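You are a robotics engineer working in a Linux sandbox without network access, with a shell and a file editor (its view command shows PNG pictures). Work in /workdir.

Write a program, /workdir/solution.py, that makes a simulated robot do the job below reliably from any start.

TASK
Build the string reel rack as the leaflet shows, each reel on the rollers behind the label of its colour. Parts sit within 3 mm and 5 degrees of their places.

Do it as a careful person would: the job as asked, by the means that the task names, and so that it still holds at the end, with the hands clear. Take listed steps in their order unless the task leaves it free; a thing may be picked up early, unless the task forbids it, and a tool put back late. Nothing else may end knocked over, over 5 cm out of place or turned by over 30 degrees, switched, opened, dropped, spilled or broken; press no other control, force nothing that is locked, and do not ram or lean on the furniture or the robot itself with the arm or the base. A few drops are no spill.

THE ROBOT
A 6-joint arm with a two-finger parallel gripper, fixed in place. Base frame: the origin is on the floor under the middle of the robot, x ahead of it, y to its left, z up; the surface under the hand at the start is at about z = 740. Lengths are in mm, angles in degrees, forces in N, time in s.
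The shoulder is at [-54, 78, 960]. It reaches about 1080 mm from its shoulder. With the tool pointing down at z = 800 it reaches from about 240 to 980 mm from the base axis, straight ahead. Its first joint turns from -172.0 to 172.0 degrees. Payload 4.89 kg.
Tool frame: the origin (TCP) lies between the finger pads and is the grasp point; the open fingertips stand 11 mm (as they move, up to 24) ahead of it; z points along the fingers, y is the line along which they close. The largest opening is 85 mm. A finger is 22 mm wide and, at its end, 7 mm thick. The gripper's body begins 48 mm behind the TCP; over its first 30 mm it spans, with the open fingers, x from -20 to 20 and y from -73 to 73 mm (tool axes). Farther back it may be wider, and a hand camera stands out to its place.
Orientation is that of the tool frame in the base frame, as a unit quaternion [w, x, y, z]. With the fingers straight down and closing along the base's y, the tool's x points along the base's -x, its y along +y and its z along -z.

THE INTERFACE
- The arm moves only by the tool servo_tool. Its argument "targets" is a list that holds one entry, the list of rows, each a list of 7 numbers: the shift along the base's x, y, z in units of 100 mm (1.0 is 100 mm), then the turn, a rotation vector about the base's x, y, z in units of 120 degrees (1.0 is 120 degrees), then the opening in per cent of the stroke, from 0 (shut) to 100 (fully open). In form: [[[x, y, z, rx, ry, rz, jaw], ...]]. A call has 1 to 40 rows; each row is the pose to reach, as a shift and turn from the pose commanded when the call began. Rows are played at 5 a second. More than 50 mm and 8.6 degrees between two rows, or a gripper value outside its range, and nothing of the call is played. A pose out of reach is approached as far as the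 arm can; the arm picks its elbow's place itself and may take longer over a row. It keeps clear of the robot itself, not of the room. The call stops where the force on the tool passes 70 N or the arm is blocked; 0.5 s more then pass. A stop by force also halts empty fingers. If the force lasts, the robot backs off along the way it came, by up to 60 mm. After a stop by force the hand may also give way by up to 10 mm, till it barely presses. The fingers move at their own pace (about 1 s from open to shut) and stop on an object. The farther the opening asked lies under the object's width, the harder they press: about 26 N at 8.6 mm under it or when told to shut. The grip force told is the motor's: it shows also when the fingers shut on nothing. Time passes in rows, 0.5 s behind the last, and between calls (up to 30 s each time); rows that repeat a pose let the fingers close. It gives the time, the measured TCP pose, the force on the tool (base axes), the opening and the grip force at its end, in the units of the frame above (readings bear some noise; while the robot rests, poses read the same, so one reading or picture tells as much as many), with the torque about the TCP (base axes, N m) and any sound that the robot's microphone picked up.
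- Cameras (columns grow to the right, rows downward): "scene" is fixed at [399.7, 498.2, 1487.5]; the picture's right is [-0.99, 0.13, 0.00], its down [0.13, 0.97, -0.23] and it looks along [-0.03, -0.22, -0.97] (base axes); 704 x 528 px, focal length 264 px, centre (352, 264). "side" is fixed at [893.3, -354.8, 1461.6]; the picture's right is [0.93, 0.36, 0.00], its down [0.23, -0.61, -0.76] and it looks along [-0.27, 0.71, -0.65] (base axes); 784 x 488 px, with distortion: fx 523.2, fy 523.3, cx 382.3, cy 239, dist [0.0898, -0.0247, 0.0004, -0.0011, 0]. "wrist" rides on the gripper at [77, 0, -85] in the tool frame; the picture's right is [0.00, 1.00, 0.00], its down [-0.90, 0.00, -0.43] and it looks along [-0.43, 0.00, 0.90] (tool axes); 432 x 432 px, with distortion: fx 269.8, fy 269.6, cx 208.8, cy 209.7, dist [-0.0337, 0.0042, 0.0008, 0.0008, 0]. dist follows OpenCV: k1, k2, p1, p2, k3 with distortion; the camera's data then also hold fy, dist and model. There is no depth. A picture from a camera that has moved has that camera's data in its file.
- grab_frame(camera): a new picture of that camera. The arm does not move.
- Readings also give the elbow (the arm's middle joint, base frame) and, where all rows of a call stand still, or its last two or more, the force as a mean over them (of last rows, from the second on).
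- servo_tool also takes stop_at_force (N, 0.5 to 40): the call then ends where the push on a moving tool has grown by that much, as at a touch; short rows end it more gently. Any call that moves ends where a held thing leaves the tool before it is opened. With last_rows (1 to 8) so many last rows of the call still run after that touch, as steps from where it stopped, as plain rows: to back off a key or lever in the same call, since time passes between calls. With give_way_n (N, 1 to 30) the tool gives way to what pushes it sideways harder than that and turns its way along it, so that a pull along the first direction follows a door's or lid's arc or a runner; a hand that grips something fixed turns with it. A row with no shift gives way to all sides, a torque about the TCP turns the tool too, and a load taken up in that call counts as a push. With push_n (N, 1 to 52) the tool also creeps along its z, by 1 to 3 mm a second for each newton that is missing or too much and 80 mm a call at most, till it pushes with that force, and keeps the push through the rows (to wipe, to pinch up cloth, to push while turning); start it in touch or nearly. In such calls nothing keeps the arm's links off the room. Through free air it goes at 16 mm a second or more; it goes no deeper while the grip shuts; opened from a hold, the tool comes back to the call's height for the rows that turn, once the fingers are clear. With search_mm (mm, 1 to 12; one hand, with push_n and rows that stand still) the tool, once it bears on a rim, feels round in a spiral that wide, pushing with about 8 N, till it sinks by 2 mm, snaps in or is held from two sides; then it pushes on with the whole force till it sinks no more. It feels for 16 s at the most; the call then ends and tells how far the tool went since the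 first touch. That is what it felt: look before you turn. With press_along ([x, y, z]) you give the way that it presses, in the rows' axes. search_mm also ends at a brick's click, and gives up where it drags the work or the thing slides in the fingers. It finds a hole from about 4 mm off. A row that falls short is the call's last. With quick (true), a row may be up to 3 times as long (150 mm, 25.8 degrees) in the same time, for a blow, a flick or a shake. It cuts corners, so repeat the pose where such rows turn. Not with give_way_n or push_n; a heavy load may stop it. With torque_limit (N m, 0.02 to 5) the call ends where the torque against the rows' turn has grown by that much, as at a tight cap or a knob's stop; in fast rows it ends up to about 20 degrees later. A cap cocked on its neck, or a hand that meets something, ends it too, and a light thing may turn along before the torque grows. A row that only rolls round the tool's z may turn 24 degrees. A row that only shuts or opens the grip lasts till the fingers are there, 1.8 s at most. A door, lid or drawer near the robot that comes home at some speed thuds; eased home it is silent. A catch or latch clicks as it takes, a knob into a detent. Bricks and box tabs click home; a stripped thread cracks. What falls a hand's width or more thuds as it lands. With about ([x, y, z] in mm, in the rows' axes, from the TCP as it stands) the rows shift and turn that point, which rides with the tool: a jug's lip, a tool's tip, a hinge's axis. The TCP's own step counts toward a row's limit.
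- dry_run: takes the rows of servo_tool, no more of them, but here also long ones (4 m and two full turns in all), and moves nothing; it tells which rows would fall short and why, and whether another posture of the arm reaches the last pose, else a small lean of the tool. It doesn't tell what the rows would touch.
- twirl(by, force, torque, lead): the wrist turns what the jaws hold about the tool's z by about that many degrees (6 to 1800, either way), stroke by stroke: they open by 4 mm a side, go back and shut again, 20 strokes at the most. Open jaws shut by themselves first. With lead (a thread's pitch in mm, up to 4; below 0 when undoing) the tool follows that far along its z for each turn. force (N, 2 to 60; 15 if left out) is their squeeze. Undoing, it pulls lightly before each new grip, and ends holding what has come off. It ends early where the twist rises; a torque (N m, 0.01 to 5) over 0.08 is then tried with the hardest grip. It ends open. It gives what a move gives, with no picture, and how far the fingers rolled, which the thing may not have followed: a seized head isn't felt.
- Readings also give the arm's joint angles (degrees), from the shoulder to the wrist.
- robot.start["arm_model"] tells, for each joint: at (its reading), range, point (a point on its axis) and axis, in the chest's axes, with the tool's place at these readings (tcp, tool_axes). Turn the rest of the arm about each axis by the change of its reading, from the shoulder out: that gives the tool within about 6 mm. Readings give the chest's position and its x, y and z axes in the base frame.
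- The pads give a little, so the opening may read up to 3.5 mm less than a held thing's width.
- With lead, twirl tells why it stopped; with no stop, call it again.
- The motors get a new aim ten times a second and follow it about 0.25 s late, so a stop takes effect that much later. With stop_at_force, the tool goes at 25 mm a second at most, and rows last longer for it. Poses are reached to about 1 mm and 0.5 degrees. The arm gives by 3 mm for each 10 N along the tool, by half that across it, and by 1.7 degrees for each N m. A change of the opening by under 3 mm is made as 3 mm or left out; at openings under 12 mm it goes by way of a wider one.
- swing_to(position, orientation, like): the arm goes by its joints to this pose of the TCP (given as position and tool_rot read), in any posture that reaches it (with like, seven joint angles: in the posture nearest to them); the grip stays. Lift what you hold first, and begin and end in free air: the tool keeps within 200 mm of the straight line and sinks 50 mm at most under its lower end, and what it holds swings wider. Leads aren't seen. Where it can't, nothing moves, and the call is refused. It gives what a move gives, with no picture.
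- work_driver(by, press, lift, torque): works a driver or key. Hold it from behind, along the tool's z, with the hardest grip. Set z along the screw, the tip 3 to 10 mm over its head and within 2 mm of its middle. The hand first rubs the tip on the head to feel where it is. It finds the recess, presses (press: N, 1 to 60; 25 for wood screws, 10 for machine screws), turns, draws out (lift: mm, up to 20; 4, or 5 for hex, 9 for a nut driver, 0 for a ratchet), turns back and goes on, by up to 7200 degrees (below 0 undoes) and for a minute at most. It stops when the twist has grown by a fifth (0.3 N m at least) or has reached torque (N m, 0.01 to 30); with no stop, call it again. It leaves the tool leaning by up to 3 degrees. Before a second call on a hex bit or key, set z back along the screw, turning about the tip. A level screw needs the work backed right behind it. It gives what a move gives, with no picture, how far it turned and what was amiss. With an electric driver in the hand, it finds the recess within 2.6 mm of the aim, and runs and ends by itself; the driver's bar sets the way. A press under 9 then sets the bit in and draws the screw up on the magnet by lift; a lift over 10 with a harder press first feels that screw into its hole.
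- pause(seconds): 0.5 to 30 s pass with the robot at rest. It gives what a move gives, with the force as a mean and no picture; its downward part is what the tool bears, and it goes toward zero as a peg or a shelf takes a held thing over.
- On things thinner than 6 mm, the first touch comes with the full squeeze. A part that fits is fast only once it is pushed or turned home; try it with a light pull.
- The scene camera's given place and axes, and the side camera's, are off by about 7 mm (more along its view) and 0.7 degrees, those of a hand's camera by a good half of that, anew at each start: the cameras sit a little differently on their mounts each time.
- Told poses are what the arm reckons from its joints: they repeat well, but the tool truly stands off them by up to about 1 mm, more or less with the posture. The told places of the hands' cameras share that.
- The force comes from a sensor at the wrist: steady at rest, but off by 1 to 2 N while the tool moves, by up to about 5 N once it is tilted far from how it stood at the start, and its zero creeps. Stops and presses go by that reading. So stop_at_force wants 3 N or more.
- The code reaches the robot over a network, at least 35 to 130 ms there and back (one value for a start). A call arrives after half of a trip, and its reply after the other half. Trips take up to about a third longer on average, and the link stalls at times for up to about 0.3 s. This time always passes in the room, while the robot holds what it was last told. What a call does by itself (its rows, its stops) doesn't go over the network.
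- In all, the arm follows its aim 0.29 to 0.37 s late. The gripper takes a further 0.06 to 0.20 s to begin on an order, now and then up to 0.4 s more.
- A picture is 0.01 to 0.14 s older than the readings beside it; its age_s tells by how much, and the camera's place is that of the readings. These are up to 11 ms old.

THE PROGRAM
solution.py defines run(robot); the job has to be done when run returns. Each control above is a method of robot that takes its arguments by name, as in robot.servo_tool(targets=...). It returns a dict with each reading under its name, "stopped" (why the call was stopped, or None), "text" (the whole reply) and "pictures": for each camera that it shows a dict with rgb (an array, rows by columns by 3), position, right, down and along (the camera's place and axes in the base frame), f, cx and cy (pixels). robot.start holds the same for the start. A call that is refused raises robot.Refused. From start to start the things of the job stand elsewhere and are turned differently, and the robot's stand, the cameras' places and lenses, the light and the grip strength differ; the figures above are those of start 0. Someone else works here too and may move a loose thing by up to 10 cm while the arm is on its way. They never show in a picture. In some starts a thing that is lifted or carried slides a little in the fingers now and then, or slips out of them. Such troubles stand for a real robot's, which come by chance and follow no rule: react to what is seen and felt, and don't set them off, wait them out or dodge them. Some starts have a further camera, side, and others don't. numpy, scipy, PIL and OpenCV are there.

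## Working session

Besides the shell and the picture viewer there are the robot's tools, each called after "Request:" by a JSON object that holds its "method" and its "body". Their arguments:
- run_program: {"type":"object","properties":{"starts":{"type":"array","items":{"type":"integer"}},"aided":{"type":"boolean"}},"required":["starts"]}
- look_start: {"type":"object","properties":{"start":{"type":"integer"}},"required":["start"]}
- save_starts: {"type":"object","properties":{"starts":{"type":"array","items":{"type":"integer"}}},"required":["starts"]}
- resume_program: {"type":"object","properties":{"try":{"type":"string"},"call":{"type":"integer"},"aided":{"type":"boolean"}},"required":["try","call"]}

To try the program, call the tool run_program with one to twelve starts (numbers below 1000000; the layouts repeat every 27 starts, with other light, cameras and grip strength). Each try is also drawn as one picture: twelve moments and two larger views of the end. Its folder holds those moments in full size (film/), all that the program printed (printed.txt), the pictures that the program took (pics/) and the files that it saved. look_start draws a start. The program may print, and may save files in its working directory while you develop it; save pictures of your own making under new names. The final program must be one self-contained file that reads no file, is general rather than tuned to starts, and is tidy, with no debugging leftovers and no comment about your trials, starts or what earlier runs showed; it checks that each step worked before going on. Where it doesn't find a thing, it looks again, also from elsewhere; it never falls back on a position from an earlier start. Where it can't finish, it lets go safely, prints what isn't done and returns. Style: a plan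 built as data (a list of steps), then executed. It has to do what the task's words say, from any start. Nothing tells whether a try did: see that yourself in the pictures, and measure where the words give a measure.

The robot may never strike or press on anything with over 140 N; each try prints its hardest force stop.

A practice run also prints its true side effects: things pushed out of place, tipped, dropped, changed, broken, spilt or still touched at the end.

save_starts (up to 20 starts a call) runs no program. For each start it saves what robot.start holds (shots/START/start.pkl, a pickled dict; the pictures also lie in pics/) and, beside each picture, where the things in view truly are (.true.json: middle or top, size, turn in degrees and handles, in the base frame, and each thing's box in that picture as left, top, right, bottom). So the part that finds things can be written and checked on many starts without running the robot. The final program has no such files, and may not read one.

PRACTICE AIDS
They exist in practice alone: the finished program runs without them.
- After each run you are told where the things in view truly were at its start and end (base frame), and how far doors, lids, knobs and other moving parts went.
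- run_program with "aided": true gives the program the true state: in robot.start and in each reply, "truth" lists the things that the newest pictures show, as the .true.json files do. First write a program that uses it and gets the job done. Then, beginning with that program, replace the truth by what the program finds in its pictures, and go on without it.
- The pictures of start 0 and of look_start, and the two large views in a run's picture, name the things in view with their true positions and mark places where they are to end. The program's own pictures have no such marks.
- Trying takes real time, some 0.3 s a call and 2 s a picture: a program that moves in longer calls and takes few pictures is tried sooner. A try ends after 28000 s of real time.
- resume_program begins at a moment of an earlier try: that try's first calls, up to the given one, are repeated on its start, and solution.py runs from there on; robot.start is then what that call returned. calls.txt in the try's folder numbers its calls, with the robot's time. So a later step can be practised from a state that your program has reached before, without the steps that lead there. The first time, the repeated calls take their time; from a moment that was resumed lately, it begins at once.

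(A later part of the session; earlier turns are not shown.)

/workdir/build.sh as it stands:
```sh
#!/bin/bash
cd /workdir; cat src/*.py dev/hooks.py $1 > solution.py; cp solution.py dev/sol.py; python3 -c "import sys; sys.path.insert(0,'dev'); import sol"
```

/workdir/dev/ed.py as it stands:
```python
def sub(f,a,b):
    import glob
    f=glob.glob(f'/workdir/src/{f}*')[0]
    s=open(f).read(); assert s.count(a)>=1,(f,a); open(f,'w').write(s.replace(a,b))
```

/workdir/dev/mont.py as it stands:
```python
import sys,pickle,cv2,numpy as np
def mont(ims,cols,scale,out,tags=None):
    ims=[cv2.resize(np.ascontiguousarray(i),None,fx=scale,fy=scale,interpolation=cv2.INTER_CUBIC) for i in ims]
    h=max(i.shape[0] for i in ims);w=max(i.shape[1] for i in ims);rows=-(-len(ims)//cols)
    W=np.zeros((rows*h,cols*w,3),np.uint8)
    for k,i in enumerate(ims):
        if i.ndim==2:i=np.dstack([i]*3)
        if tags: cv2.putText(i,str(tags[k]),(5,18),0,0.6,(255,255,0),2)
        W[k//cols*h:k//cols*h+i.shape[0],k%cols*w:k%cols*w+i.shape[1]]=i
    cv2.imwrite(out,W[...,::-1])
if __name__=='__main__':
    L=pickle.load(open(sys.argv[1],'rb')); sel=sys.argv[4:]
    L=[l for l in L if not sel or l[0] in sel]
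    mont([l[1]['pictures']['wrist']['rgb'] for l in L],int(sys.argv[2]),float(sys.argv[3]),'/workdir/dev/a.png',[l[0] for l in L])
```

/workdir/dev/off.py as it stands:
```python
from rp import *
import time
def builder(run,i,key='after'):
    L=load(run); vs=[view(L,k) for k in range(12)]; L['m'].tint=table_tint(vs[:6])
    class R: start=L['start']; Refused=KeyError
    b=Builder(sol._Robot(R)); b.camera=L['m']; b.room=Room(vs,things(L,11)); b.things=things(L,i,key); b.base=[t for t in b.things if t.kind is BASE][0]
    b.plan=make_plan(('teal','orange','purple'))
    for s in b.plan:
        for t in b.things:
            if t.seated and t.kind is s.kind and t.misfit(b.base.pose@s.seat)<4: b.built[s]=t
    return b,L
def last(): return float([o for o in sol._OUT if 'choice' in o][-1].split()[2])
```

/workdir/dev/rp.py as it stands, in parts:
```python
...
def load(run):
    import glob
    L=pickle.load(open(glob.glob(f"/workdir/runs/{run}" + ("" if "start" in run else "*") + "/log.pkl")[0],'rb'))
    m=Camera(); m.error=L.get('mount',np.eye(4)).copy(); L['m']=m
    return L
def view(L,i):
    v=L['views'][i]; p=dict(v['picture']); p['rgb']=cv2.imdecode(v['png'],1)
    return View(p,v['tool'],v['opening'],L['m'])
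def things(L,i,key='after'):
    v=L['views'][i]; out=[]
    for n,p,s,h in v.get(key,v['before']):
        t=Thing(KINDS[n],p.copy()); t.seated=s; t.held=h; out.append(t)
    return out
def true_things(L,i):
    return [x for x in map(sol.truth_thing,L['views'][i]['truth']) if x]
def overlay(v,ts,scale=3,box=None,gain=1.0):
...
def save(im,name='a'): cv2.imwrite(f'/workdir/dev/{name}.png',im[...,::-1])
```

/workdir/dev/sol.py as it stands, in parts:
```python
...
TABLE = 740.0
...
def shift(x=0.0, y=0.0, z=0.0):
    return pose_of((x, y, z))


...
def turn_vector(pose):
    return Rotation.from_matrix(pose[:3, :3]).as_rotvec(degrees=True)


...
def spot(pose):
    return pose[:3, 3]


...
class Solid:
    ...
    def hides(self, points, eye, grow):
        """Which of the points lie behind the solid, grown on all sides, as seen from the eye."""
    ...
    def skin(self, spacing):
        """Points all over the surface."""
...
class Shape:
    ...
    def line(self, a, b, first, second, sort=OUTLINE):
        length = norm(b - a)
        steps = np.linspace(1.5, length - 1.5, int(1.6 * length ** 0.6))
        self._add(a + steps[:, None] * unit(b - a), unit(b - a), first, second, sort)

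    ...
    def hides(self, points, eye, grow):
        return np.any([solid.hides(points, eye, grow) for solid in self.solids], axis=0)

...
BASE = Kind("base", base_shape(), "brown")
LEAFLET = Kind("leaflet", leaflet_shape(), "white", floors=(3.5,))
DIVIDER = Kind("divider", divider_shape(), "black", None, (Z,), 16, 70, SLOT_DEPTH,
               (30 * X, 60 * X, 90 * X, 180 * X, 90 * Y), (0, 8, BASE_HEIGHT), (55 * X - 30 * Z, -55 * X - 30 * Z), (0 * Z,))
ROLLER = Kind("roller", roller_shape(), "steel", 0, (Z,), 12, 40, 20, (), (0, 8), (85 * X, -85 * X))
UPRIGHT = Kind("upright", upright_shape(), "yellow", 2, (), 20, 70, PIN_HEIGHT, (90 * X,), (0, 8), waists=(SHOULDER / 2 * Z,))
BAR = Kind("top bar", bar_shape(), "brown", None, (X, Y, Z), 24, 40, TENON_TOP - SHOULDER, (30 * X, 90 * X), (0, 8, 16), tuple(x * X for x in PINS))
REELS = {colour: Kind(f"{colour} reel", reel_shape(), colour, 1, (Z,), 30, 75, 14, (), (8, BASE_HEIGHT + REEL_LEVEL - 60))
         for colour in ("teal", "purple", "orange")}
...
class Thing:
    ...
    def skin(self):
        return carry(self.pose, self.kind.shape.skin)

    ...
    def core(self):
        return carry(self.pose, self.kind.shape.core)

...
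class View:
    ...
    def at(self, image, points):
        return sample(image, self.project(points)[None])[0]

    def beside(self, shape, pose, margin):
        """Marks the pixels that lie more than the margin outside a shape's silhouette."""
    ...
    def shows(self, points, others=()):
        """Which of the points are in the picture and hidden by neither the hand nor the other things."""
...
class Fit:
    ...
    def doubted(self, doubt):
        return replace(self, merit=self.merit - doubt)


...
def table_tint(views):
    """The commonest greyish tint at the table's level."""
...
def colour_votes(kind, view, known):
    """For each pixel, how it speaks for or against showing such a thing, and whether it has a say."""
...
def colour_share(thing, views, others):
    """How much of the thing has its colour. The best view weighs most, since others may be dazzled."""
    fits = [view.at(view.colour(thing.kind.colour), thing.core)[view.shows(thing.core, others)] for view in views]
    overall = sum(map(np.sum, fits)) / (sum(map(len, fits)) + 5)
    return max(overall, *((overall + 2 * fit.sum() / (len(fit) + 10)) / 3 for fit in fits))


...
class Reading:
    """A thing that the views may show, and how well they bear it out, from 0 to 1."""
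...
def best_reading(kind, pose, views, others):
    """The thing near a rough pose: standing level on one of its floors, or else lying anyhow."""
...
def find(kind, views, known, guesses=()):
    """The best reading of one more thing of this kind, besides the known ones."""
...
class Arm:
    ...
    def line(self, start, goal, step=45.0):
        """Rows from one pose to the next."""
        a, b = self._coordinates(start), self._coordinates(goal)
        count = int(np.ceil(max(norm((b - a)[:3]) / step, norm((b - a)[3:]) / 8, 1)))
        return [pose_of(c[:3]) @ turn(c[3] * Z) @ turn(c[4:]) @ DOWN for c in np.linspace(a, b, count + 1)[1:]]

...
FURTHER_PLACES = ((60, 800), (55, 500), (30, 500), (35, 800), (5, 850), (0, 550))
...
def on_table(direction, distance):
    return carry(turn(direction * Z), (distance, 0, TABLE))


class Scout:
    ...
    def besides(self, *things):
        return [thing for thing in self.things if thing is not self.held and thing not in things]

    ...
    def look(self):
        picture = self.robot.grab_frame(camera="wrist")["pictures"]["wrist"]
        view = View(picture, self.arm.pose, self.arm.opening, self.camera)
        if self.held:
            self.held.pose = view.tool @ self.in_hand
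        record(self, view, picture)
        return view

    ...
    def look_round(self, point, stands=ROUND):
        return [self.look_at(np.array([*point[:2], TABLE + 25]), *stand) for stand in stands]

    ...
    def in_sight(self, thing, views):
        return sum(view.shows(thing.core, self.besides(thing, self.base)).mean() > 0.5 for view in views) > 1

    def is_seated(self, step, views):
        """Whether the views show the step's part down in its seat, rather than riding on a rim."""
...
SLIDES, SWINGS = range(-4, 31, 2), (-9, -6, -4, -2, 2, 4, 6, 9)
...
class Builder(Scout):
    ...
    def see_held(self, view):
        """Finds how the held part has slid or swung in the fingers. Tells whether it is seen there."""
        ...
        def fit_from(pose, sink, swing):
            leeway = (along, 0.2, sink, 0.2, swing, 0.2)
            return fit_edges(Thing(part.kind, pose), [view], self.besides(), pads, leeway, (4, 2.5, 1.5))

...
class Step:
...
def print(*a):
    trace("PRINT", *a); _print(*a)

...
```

View /workdir/dev/a.png

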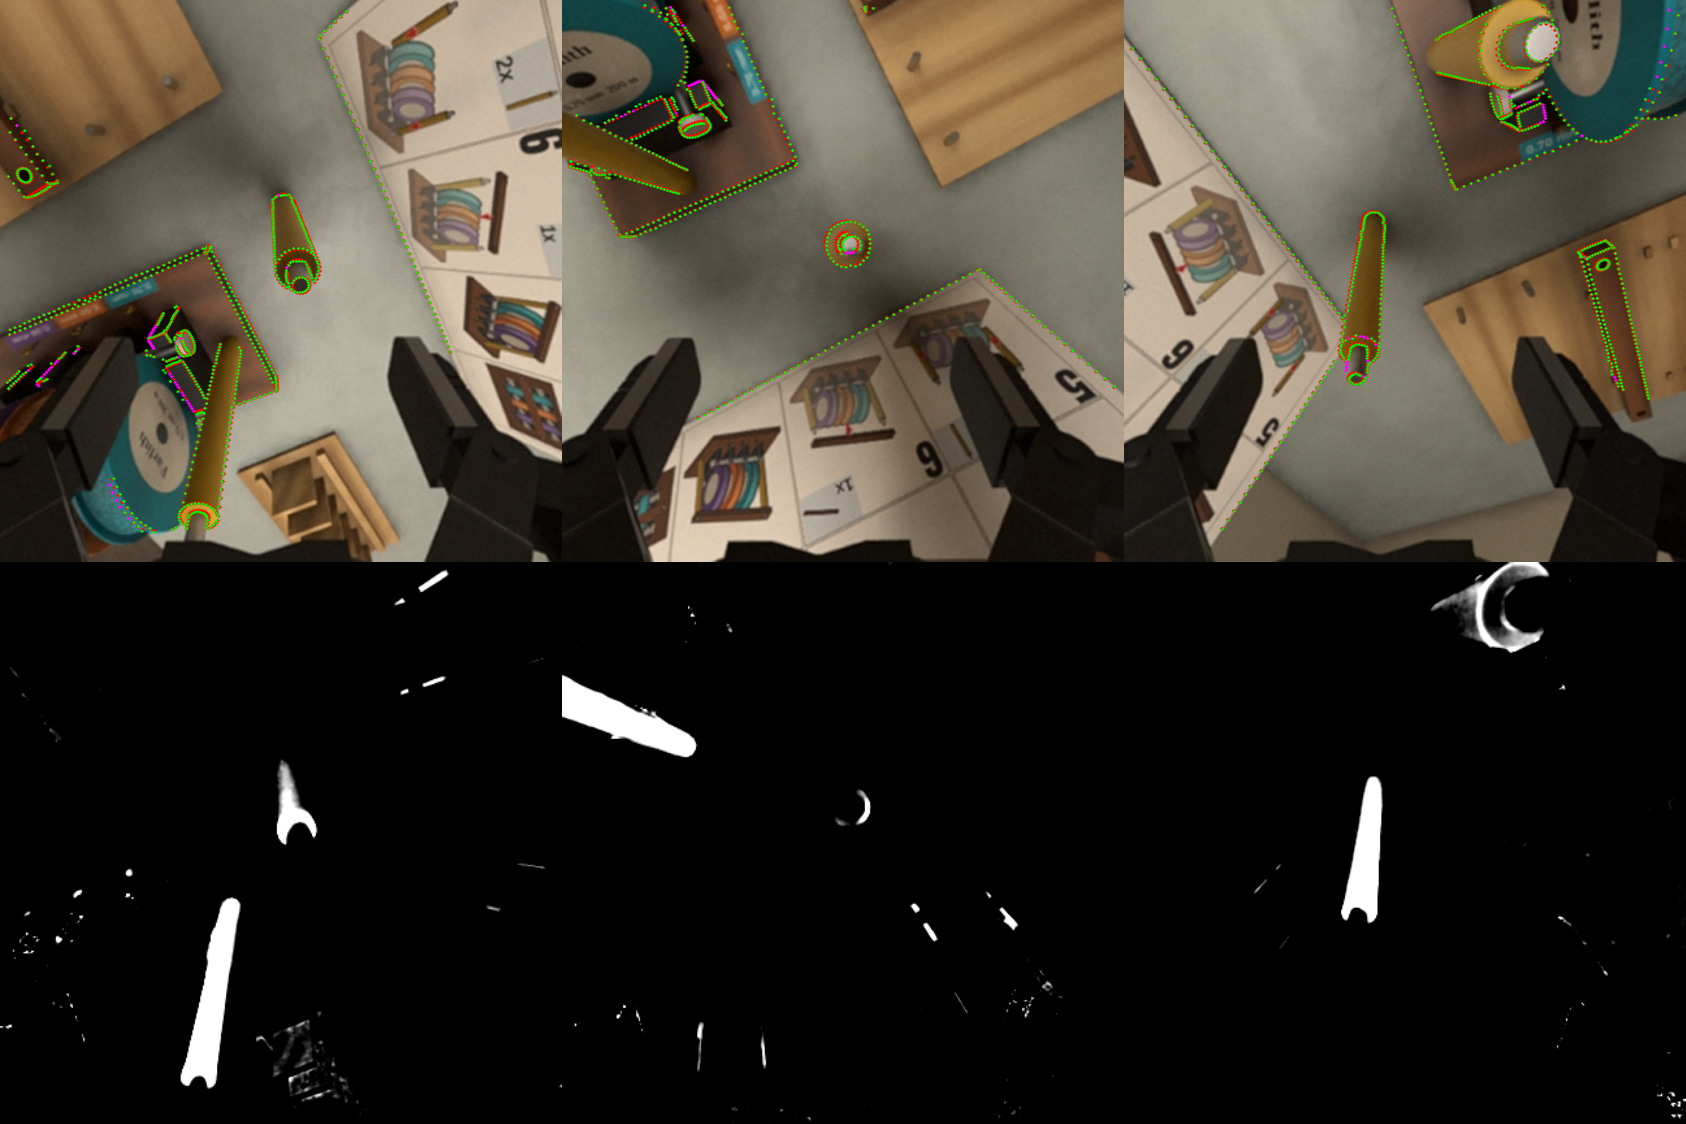

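```bash
cd /workdir/dev && export OMP_NUM_THREADS=1 OPENBLAS_NUM_THREADS=1 && cat > t.py <<'E'
from off import *
import glob,os
b,L=builder('018_start19',125)
T=[t for t in true_things(L,122) if t.kind is UPRIGHT]
t=min(T,key=lambda t:norm(t.centre-(634,483,833)))
for i in range(126,len(L['views'])):
    v=view(L,i)
    rgb=cv2.GaussianBlur(v.rgb/b.camera.tint.astype(np.float32),(0,0),0.8); hsv=cv2.cvtColor(rgb,cv2.COLOR_RGB2HSV)
    s=v.shows(t.core); print(i,spot(v.pose),s.mean(), np.median(v.at(hsv,t.core)[s],axis=0) if s.any() else '', v.at(v.colour('yellow'),t.core)[s].mean() if s.any() else '', v.shows(t.core,b.besides()).mean(), v.at(colour_votes(UPRIGHT,v,b.besides()),t.core).mean(axis=0))
H=[np.zeros((60,100)),np.zeros((60,100))]
for run in sorted(glob.glob('../runs/01[578]_*')):
    L=load(os.path.basename(run)); vs=[view(L,k) for k in range(12)]; L['m'].tint=table_tint(vs[:6])
    ts=things(L,11); ups=[t for t in ts if t.kind is UPRIGHT]
    for v in vs:
        rgb=cv2.GaussianBlur(v.rgb/L['m'].tint.astype(np.float32),(0,0),0.8); hsv=cv2.cvtColor(rgb,cv2.COLOR_RGB2HSV)
        m=v.free.copy()
        for u in ups:
            m&=v.beside(u.kind.shape,u.pose,3)
            p=u.core[(u.core[:,2]>800)&(u.core[:,2]<905)]
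            q=v.at(hsv,p)[v.shows(p,[o for o in ts if o is not u])]
            H[0]+=np.histogram2d(q[:,0],q[:,1],(60,100),((20,50),(0,1)))[0]
        q=hsv[m>0]; H[1]+=np.histogram2d(q[:,0],q[:,1],(60,100),((20,50),(0,1)))[0]
import matplotlib; matplotlib.use('Agg'); import matplotlib.pyplot as P
f,a=P.subplots(1,2,figsize=(14,6))
for h,x in zip(H,a): x.imshow(np.log1p(h),origin='lower',extent=(0,1,20,50),aspect='auto'); x.grid()
P.savefig('a.png')
E
python3 t.py
```

```text
126 [ 360.66  744.19 1056.5 ] 0.38333333333333336 [39.32  0.67 90.59] 0.6445779 0.38333333333333336 [0.04 0.38]
127 [ 393.77  676.74 1063.02] 0.0   0.0 [0. 0.]
128 [ 471.66  604.3  1041.23] 0.0   0.0 [0. 0.]
129 [ 251.87  463.44 1056.4 ] 0.0   0.0 [0. 0.]
130 [ 295.32  418.37 1063.01] 0.0   0.0 [0. 0.]
131 [ 351.46  314.26 1040.23] 0.0   0.0 [0. 0.]
132 [ 423.62  313.54 1056.31] 0.0   0.0 [0. 0.]
133 [ 445.79  254.09 1088.12] 0.0   0.0 [0. 0.]
134 [ 450.86  137.09 1040.63] 0.016666666666666666 [21.12  0.88 95.09] 0.0 0.0 [0. 0.]
135 [ 641.28  521.62 1056.9 ] 1.0 [ 36.45   0.54 102.53] 0.33527598 1.0 [-0.66  1.  ]
136 [ 658.59  457.63 1063.32] 1.0 [ 36.12   0.51 101.66] 0.25196794 1.0 [-0.87  1.  ]
137 [ 682.69  348.1  1040.92] 1.0 [39.01  0.73 91.74] 0.79865944 1.0 [0.5 1. ]
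138 [ 865.65  135.36 1056.6 ] 0.0   0.0 [0. 0.]
139 [ 808.56   70.2  1063.32] 0.0   0.0 [0. 0.]
140 [ 815.48  -36.74 1040.74] 0.0   0.0 [0. 0.]
141 [ 574.29   60.48 1056.6 ] 0.0   0.0 [0. 0.]
142 [ 562.56   -2.75 1062.92] 0.0   0.0 [0. 0.]
143 [ 508.85 -106.77 1040.93] 0.23333333333333334 [22.56  0.7  86.24] 0.0 0.0 [0. 0.]Traceback (most recent call last):
  File "/workdir/dev/t.py", line 23, in <module>
    import matplotlib; matplotlib.use('Agg'); import matplotlib.pyplot as P
    ^^^^^^^^^^^^^^^^^
ModuleNotFoundError: No module named 'matplotlib'
```

```bash
cd /workdir/dev && export OMP_NUM_THREADS=1 OPENBLAS_NUM_THREADS=1 && python3 - <<'E'
s=open('t.py').read()
s=s[:s.index('for i in range(126')]+s[s.index('H=[np'):s.index('import matplotlib')]
s+='''
pickle.dump(H,open('H.pkl','wb'))
out=[]
for h in H:
    g=np.log1p(h); g=(255*g/g.max()).astype(np.uint8)[::-1]
    im=cv2.applyColorMap(cv2.resize(g,(700,600),interpolation=cv2.INTER_NEAREST),cv2.COLORMAP_TURBO)
    for k in range(1,10): cv2.line(im,(70*k,0),(70*k,600),(255,255,255),1); cv2.putText(im,str(k/10),(70*k,590),0,0.5,(255,255,255))
    for k in range(25,50,5): y=600-(k-20)*20; cv2.line(im,(0,y),(700,y),(255,255,255),1); cv2.putText(im,str(k),(0,y),0,0.5,(255,255,255))
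    out.append(im)
cv2.imwrite('a.png',np.hstack(out))
'''
open('t.py','w').write(s)
E
python3 t.py
```

```text
(no output)
```

View /workdir/dev/a.png

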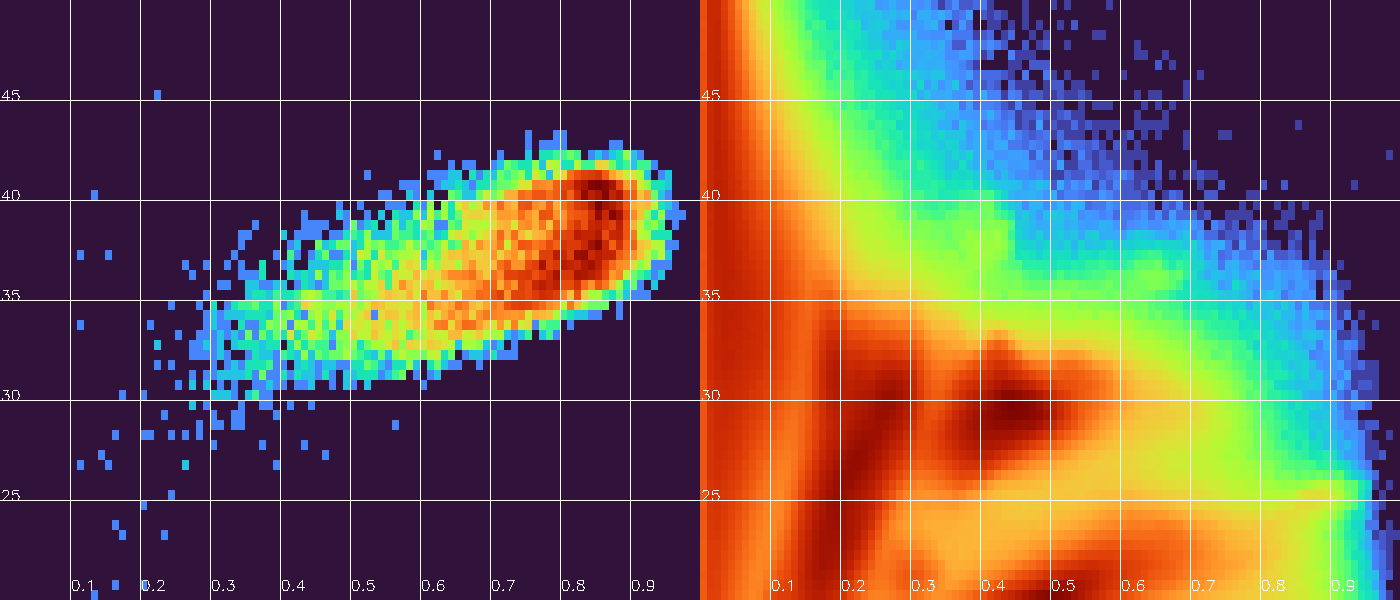

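```bash
cd /workdir/dev && export OMP_NUM_THREADS=1 OPENBLAS_NUM_THREADS=1 && cp -r ../src ../src_018 && python3 - <<'E'
from ed import sub
sub('30','"yellow": (31, 55, 0.58, 1.1)','"yellow": (32.5, 55, 0.44, 1.1)')
sub('70','''CLOSE = ((100, -10, 210), (10, -5, 210), (-80, -10, 210))
''','''CLOSE = ((100, -10, 210), (10, -5, 210), (-80, -10, 210))
WIDE = ((60, 15, 400), (0, 10, 400), (-60, 15, 400))
''')
sub('70','''        places = [*hints, *(on_table(*place) for place in FURTHER_PLACES)]
''','''        rounds = [(place, stands) for places in (hints, [on_table(*place) for place in FURTHER_PLACES])
                  for stands in (WIDE, ROUND) for place in places]
''')
sub('70','''            elif places:
                views += self.look_round(places.pop(0))
                credible *= 0.94
''','''            elif rounds:
                views += self.look_round(*rounds.pop(0))
                credible *= 0.965
''')
sub('70','''        return [step for step, part in self.built.items() if self.in_sight(part, views) and not self.is_seated(step, views)]
''','''        faulty, proven = [], set()
        for step in filter(self.built.get, reversed(self.plan)):
            if step.kind in proven or not self.in_sight(self.built[step], views) or self.is_seated(step, views):
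                proven.add(step.rests_on)
            else:
                faulty.append(step)
        return faulty
''')
sub('70','''"""Finds the base anew, and gives the steps done whose parts are seen not to sit right."""''','''"""Finds the base anew, and gives the steps done whose parts are seen not to sit right.

        A part that sits right proves those under it, which it half hides.
        """''')
sub('80','''    seat: np.ndarray            # the part's pose on the base
''','''    rests_on: Kind
    seat: np.ndarray            # the part's pose on the base
''')
sub('80','Step(DIVIDER, shift','Step(DIVIDER, BASE, shift')
sub('80','Step(ROLLER, shift','Step(ROLLER, DIVIDER, shift')
sub('80','Step(REELS[colour], shift','Step(REELS[colour], ROLLER, shift')
sub('80','Step(UPRIGHT, shift','Step(UPRIGHT, BASE, shift')
sub('80','Step(BAR, shift','Step(BAR, UPRIGHT, shift')
sub('80','def see_held(self, view):','def see_held(self, view, room_below=np.inf):')
sub('80','''        fit = max(fit_from(part.pose, 0.15, play),
                  *(fit_from(shift(z=-slide) @ part.pose, 1, play).doubted(0.1 + abs(slide) / 600) for slide in SLIDES))''','''        fit = max(fit_from(part.pose, 0.15, play),
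                  *(fit_from(shift(z=-slide) @ part.pose, 1, play).doubted(0.1 + abs(slide) / 600)
                    for slide in SLIDES if slide < room_below))''')
sub('80','and self.see_held(self.look()):','and self.see_held(self.look(), max(heights) + 4):')
E
../build.sh && cat > t.py <<'E'
from off import *
import glob,os
b,L=builder('018_start19',125)
vs=[view(L,i) for i in range(120,123)]
r=find(UPRIGHT,vs,b.besides()); print(r.merit,r.thing.centre)
for run in sorted(glob.glob('../runs/01[3578]_*')):
    L=load(os.path.basename(run)); vs=[view(L,k) for k in range(12)]; L['m'].tint=table_tint(vs[:6])
    ts=things(L,11); ups=[t for t in ts if t.kind is UPRIGHT]; known=[t for t in ts if t.kind in (BASE,LEAFLET)]
    out=[]
    for k in range(3):
        r=find(UPRIGHT,vs,known); out+=[r.merit, min(norm(r.thing.centre-u.centre) for u in ups) if r.thing and ups else -1]
        if r.thing: known.append(r.thing)
    print(run,np.round(out,2),flush=True)
E
timeout 570 python3 t.py
```

```text
0.6700613714279012 [633.53 482.33 831.5 ]
../runs/013_start1 [ 0.81  0.01  0.79  0.02  0.   -1.  ]
../runs/013_start10 [ 0.83  0.28  0.85  0.09  0.   -1.  ]
../runs/013_start12 [ 0.8   0.08  0.83  0.08  0.   -1.  ]
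../runs/013_start13 [ 0.84  0.13  0.82  0.03  0.   -1.  ]
../runs/013_start14 [ 0.85  1.04  0.82  0.09  0.   -1.  ]
../runs/013_start15 [ 0.87  0.03  0.79  0.02  0.   -1.  ]
../runs/013_start2 [ 0.88  0.06  0.84  0.12  0.   -1.  ]
../runs/013_start4 [ 0.76  0.03  0.74  0.16  0.   -1.  ]
../runs/013_start5 [ 0.79  0.18  0.78  0.1   0.   -1.  ]
../runs/013_start7 [ 0.82  0.05  0.79  0.    0.   -1.  ]
../runs/013_start8 [ 0.82  0.03  0.82  0.01  0.   -1.  ]
../runs/013_start9 [ 0.83  0.09  0.84  0.03  0.   -1.  ]
../runs/015_start1009 [ 0.82  0.09  0.76  1.11  0.   -1.  ]
../runs/015_start1015 [ 0.75  0.07  0.78  0.05  0.   -1.  ]
../runs/015_start1017 [ 0.83  0.02  0.84  0.06  0.   -1.  ]
../runs/015_start1018 [ 0.81  0.01  0.87  0.07  0.   -1.  ]
../runs/015_start1019 [ 0.87  0.03  0.87  0.02  0.   -1.  ]
../runs/015_start1020 [ 0.82  0.03  0.87  0.01  0.   -1.  ]
../runs/015_start1021 [ 0.76  0.01  0.74  0.04  0.   -1.  ]
../runs/015_start1022 [ 0.81  0.01  0.8   0.02  0.   -1.  ]
../runs/015_start1023 [ 0.76  0.04  0.79  0.09  0.   -1.  ]
../runs/015_start1024 [ 0.87  0.02  0.89  0.03  0.   -1.  ]
../runs/015_start1025 [ 0.83  0.    0.83  0.04  0.   -1.  ]
../runs/015_start999 [ 0.84  0.01  0.77  0.02  0.   -1.  ]
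../runs/017_start0 [ 0.9   0.01  0.76  0.82  0.   -1.  ]
../runs/017_start11 [ 0.82  0.01  0.85  0.    0.   -1.  ]
../runs/017_start12 [ 0.82  0.01  0.78  0.02  0.   -1.  ]
../runs/017_start17 [ 0.83  0.67  0.82  0.02  0.   -1.  ]
../runs/017_start18 [ 0.87  0.03  0.77  0.71  0.   -1.  ]
../runs/017_start2 [ 0.87  0.03  0.82  0.03  0.   -1.  ]
../runs/017_start20 [ 0.7   0.09  0.69  2.25  0.   -1.  ]
../runs/017_start22 [ 0.9   0.01  0.88  0.02  0.   -1.  ]
../runs/017_start23 [ 0.83  0.03  0.78  0.04  0.   -1.  ]
../runs/017_start5 [ 0.82  0.02  0.78  0.02  0.   -1.  ]
../runs/017_start6 [ 0.85  0.01  0.84  0.03  0.   -1.  ]
../runs/017_start7 [ 0.81  0.01  0.78  0.04  0.   -1.  ]
../runs/018_start0 [ 0.8   0.01  0.78  0.55  0.   -1.  ]
../runs/018_start1 [ 0.8   0.01  0.78  0.02  0.   -1.  ]
../runs/018_start10 [ 0.86  0.01  0.86  0.02  0.   -1.  ]
../runs/018_start13 [ 0.85  0.02  0.82  0.01  0.   -1.  ]
../runs/018_start19 [ 0.79  0.03  0.78  0.02  0.   -1.  ]
../runs/018_start20 [ 0.7   0.02  0.64 15.65  0.   -1.  ]
../runs/018_start21 [ 0.86  0.    0.78  0.01  0.   -1.  ]
../runs/018_start23 [ 0.83  0.    0.77  0.02  0.   -1.  ]
../runs/018_start3 [ 0.8   0.    0.81  0.    0.   -1.  ]
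../runs/018_start4 [ 0.77  0.01  0.75  0.03  0.   -1.  ]
../runs/018_start6 [ 0.86  0.    0.85  0.03  0.   -1.  ]
../runs/018_start8 [ 0.81  0.01  0.8   0.    0.   -1.  ]
```

```bash
cd /workdir/dev && export OMP_NUM_THREADS=1 OPENBLAS_NUM_THREADS=1 && cat > t.py <<'E'
from off import *
import glob,os
L=load('018_start20'); vs=[view(L,k) for k in range(12)]; L['m'].tint=table_tint(vs[:6])
ts=things(L,11); ups=[t for t in ts if t.kind is UPRIGHT]; known=[t for t in ts if t.kind in (BASE,LEAFLET)]
print([u.centre for u in ups],[t['centre'] for t in L['start']['truth'] if 'upright' in t['name']])
for k in range(2):
    r=find(UPRIGHT,vs,known); known.append(r.thing); print(r.merit,r.thing.centre,turn_vector(r.thing.pose))
for u in ups:
    r=best_reading(UPRIGHT,u.pose,vs,known[:2]); print(r.merit,r.thing.centre, colour_share(r.thing,vs,known[:2]))
ims=[overlay(v,known,1.3) for v in vs if v.shows(known[-1].core).mean()>0.1]
print(len(ims)); ims+= [ims[0]*0]*(6-len(ims))
save(np.vstack([np.hstack(ims[:3]),np.hstack(ims[3:6])]))
E
timeout 570 python3 t.py
```

```text
[array([555.08, 504.44, 839.5 ]), array([599.83, 557.67, 841.76])] [[555.0, 506.0, 841.0], [600.0, 559.0, 841.0]]
0.7008375869818098 [555.06 504.45 839.5 ] [  0.    -0.   -66.66]
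0.643364441183549 [599.79 557.67 826.11] [-145.65  105.17   -0.19]
0.7008262273153602 [555.06 504.45 839.5 ] 0.8383946
0.661990274533372 [600.13 557.77 839.53] 0.8440277
5
```

View /workdir/dev/a.png

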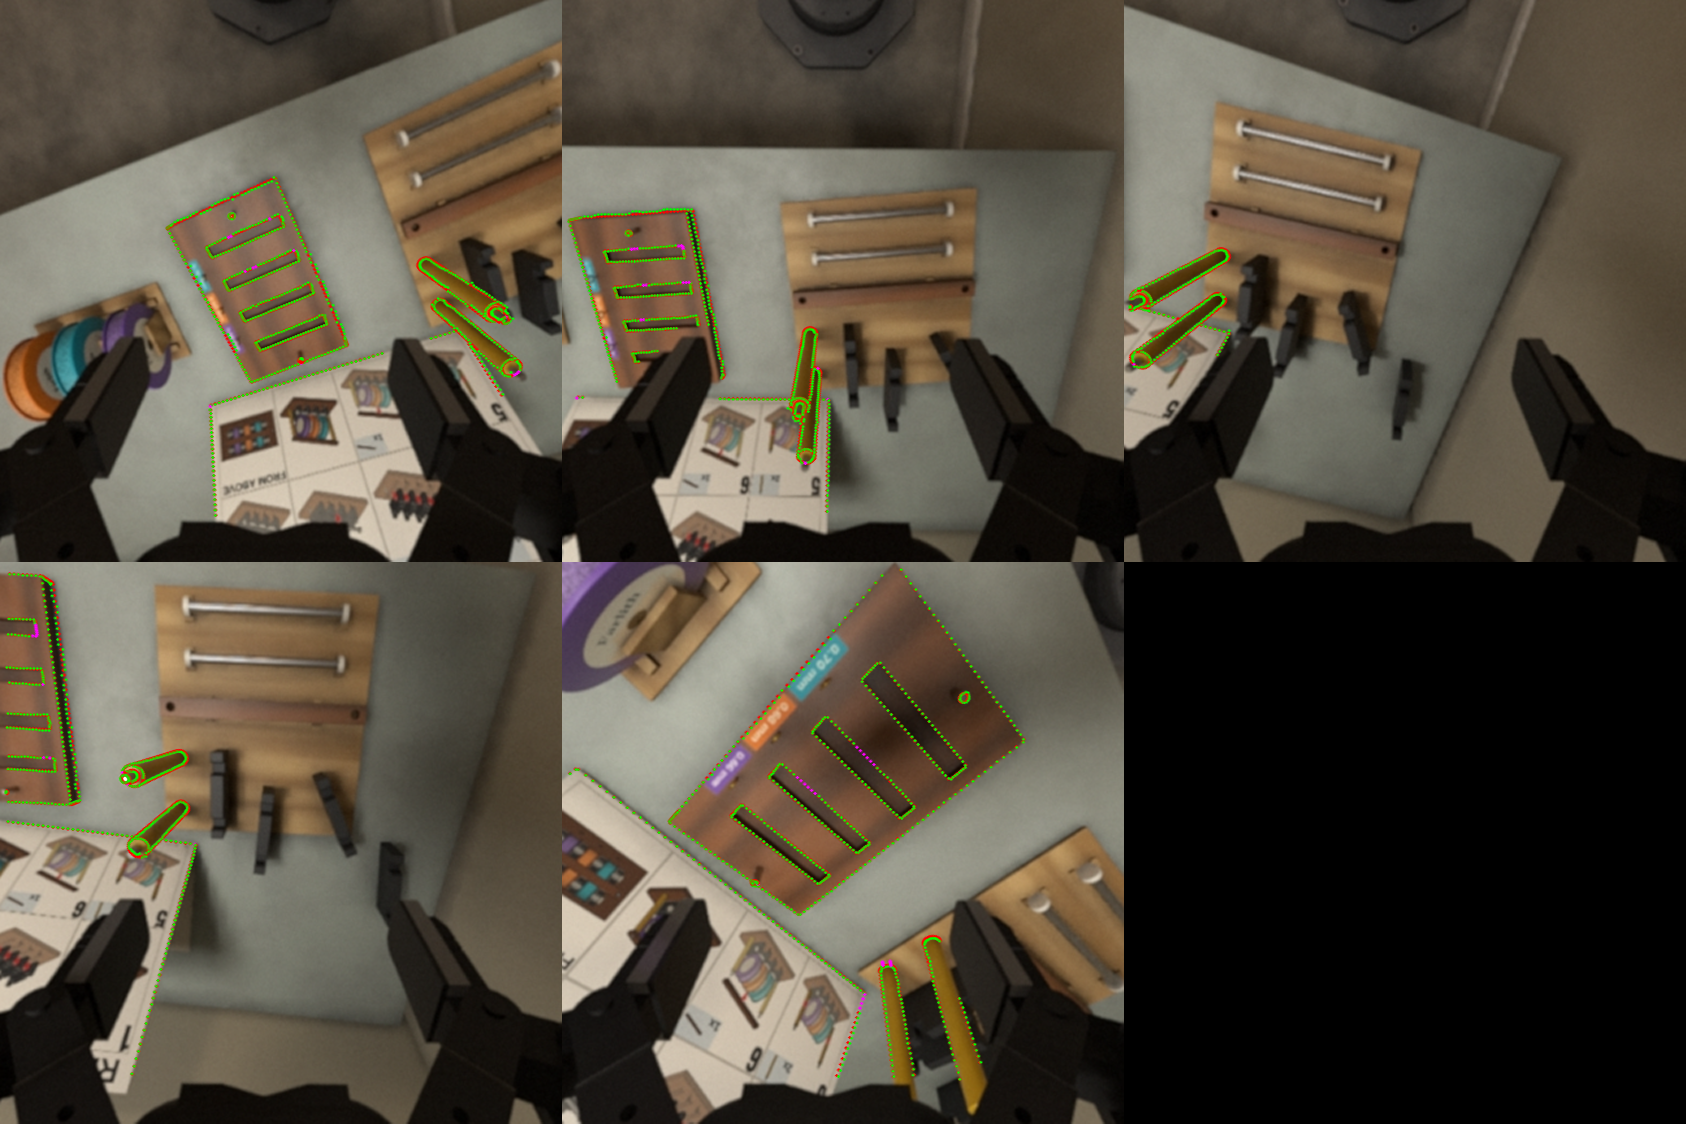

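```bash
cd /workdir/dev && export OMP_NUM_THREADS=1 OPENBLAS_NUM_THREADS=1 && python3 - <<'E'
from ed import sub
sub('40','''        return Reading(0.0, thing)
    return Reading(trust''','''        return Reading(0.0, thing)
    trust *= np.interp(thing.skin[:, 2].min() - TABLE, (-12, -2), (0.4, 1))
    return Reading(trust''')
E
../build.sh; timeout 570 python3 t.py; python3 -c "
from rp import *
print(Thing(LEAFLET,shift()).skin[:,2].min(), LEAFLET.shape.centre)"
cat > scen2.py <<'E'
_SEED, _MAX, _P, _DRAG, _STEPS = 100, 3, {"roller": 0.4, "upright": 0.5, "bar": 0.7, "reel": 0.15}, (), 12
E
cd ..; ./build.sh "dev/scen2.py dev/stage2.py"
```

```text
[array([555.08, 504.44, 839.5 ]), array([599.83, 557.67, 841.76])] [[555.0, 506.0, 841.0], [600.0, 559.0, 841.0]]
0.7008375869818098 [555.06 504.45 839.5 ] [  0.    -0.   -66.66]
0.6777601390878689 [599.75 557.64 841.38] [  0.31  -0.09 -71.54]
0.7008262273153602 [555.06 504.45 839.5 ] 0.8383946
0.661990274533372 [600.13 557.77 839.53] 0.8440277
5
3.5 [  0.   -20.2  134.15]
```

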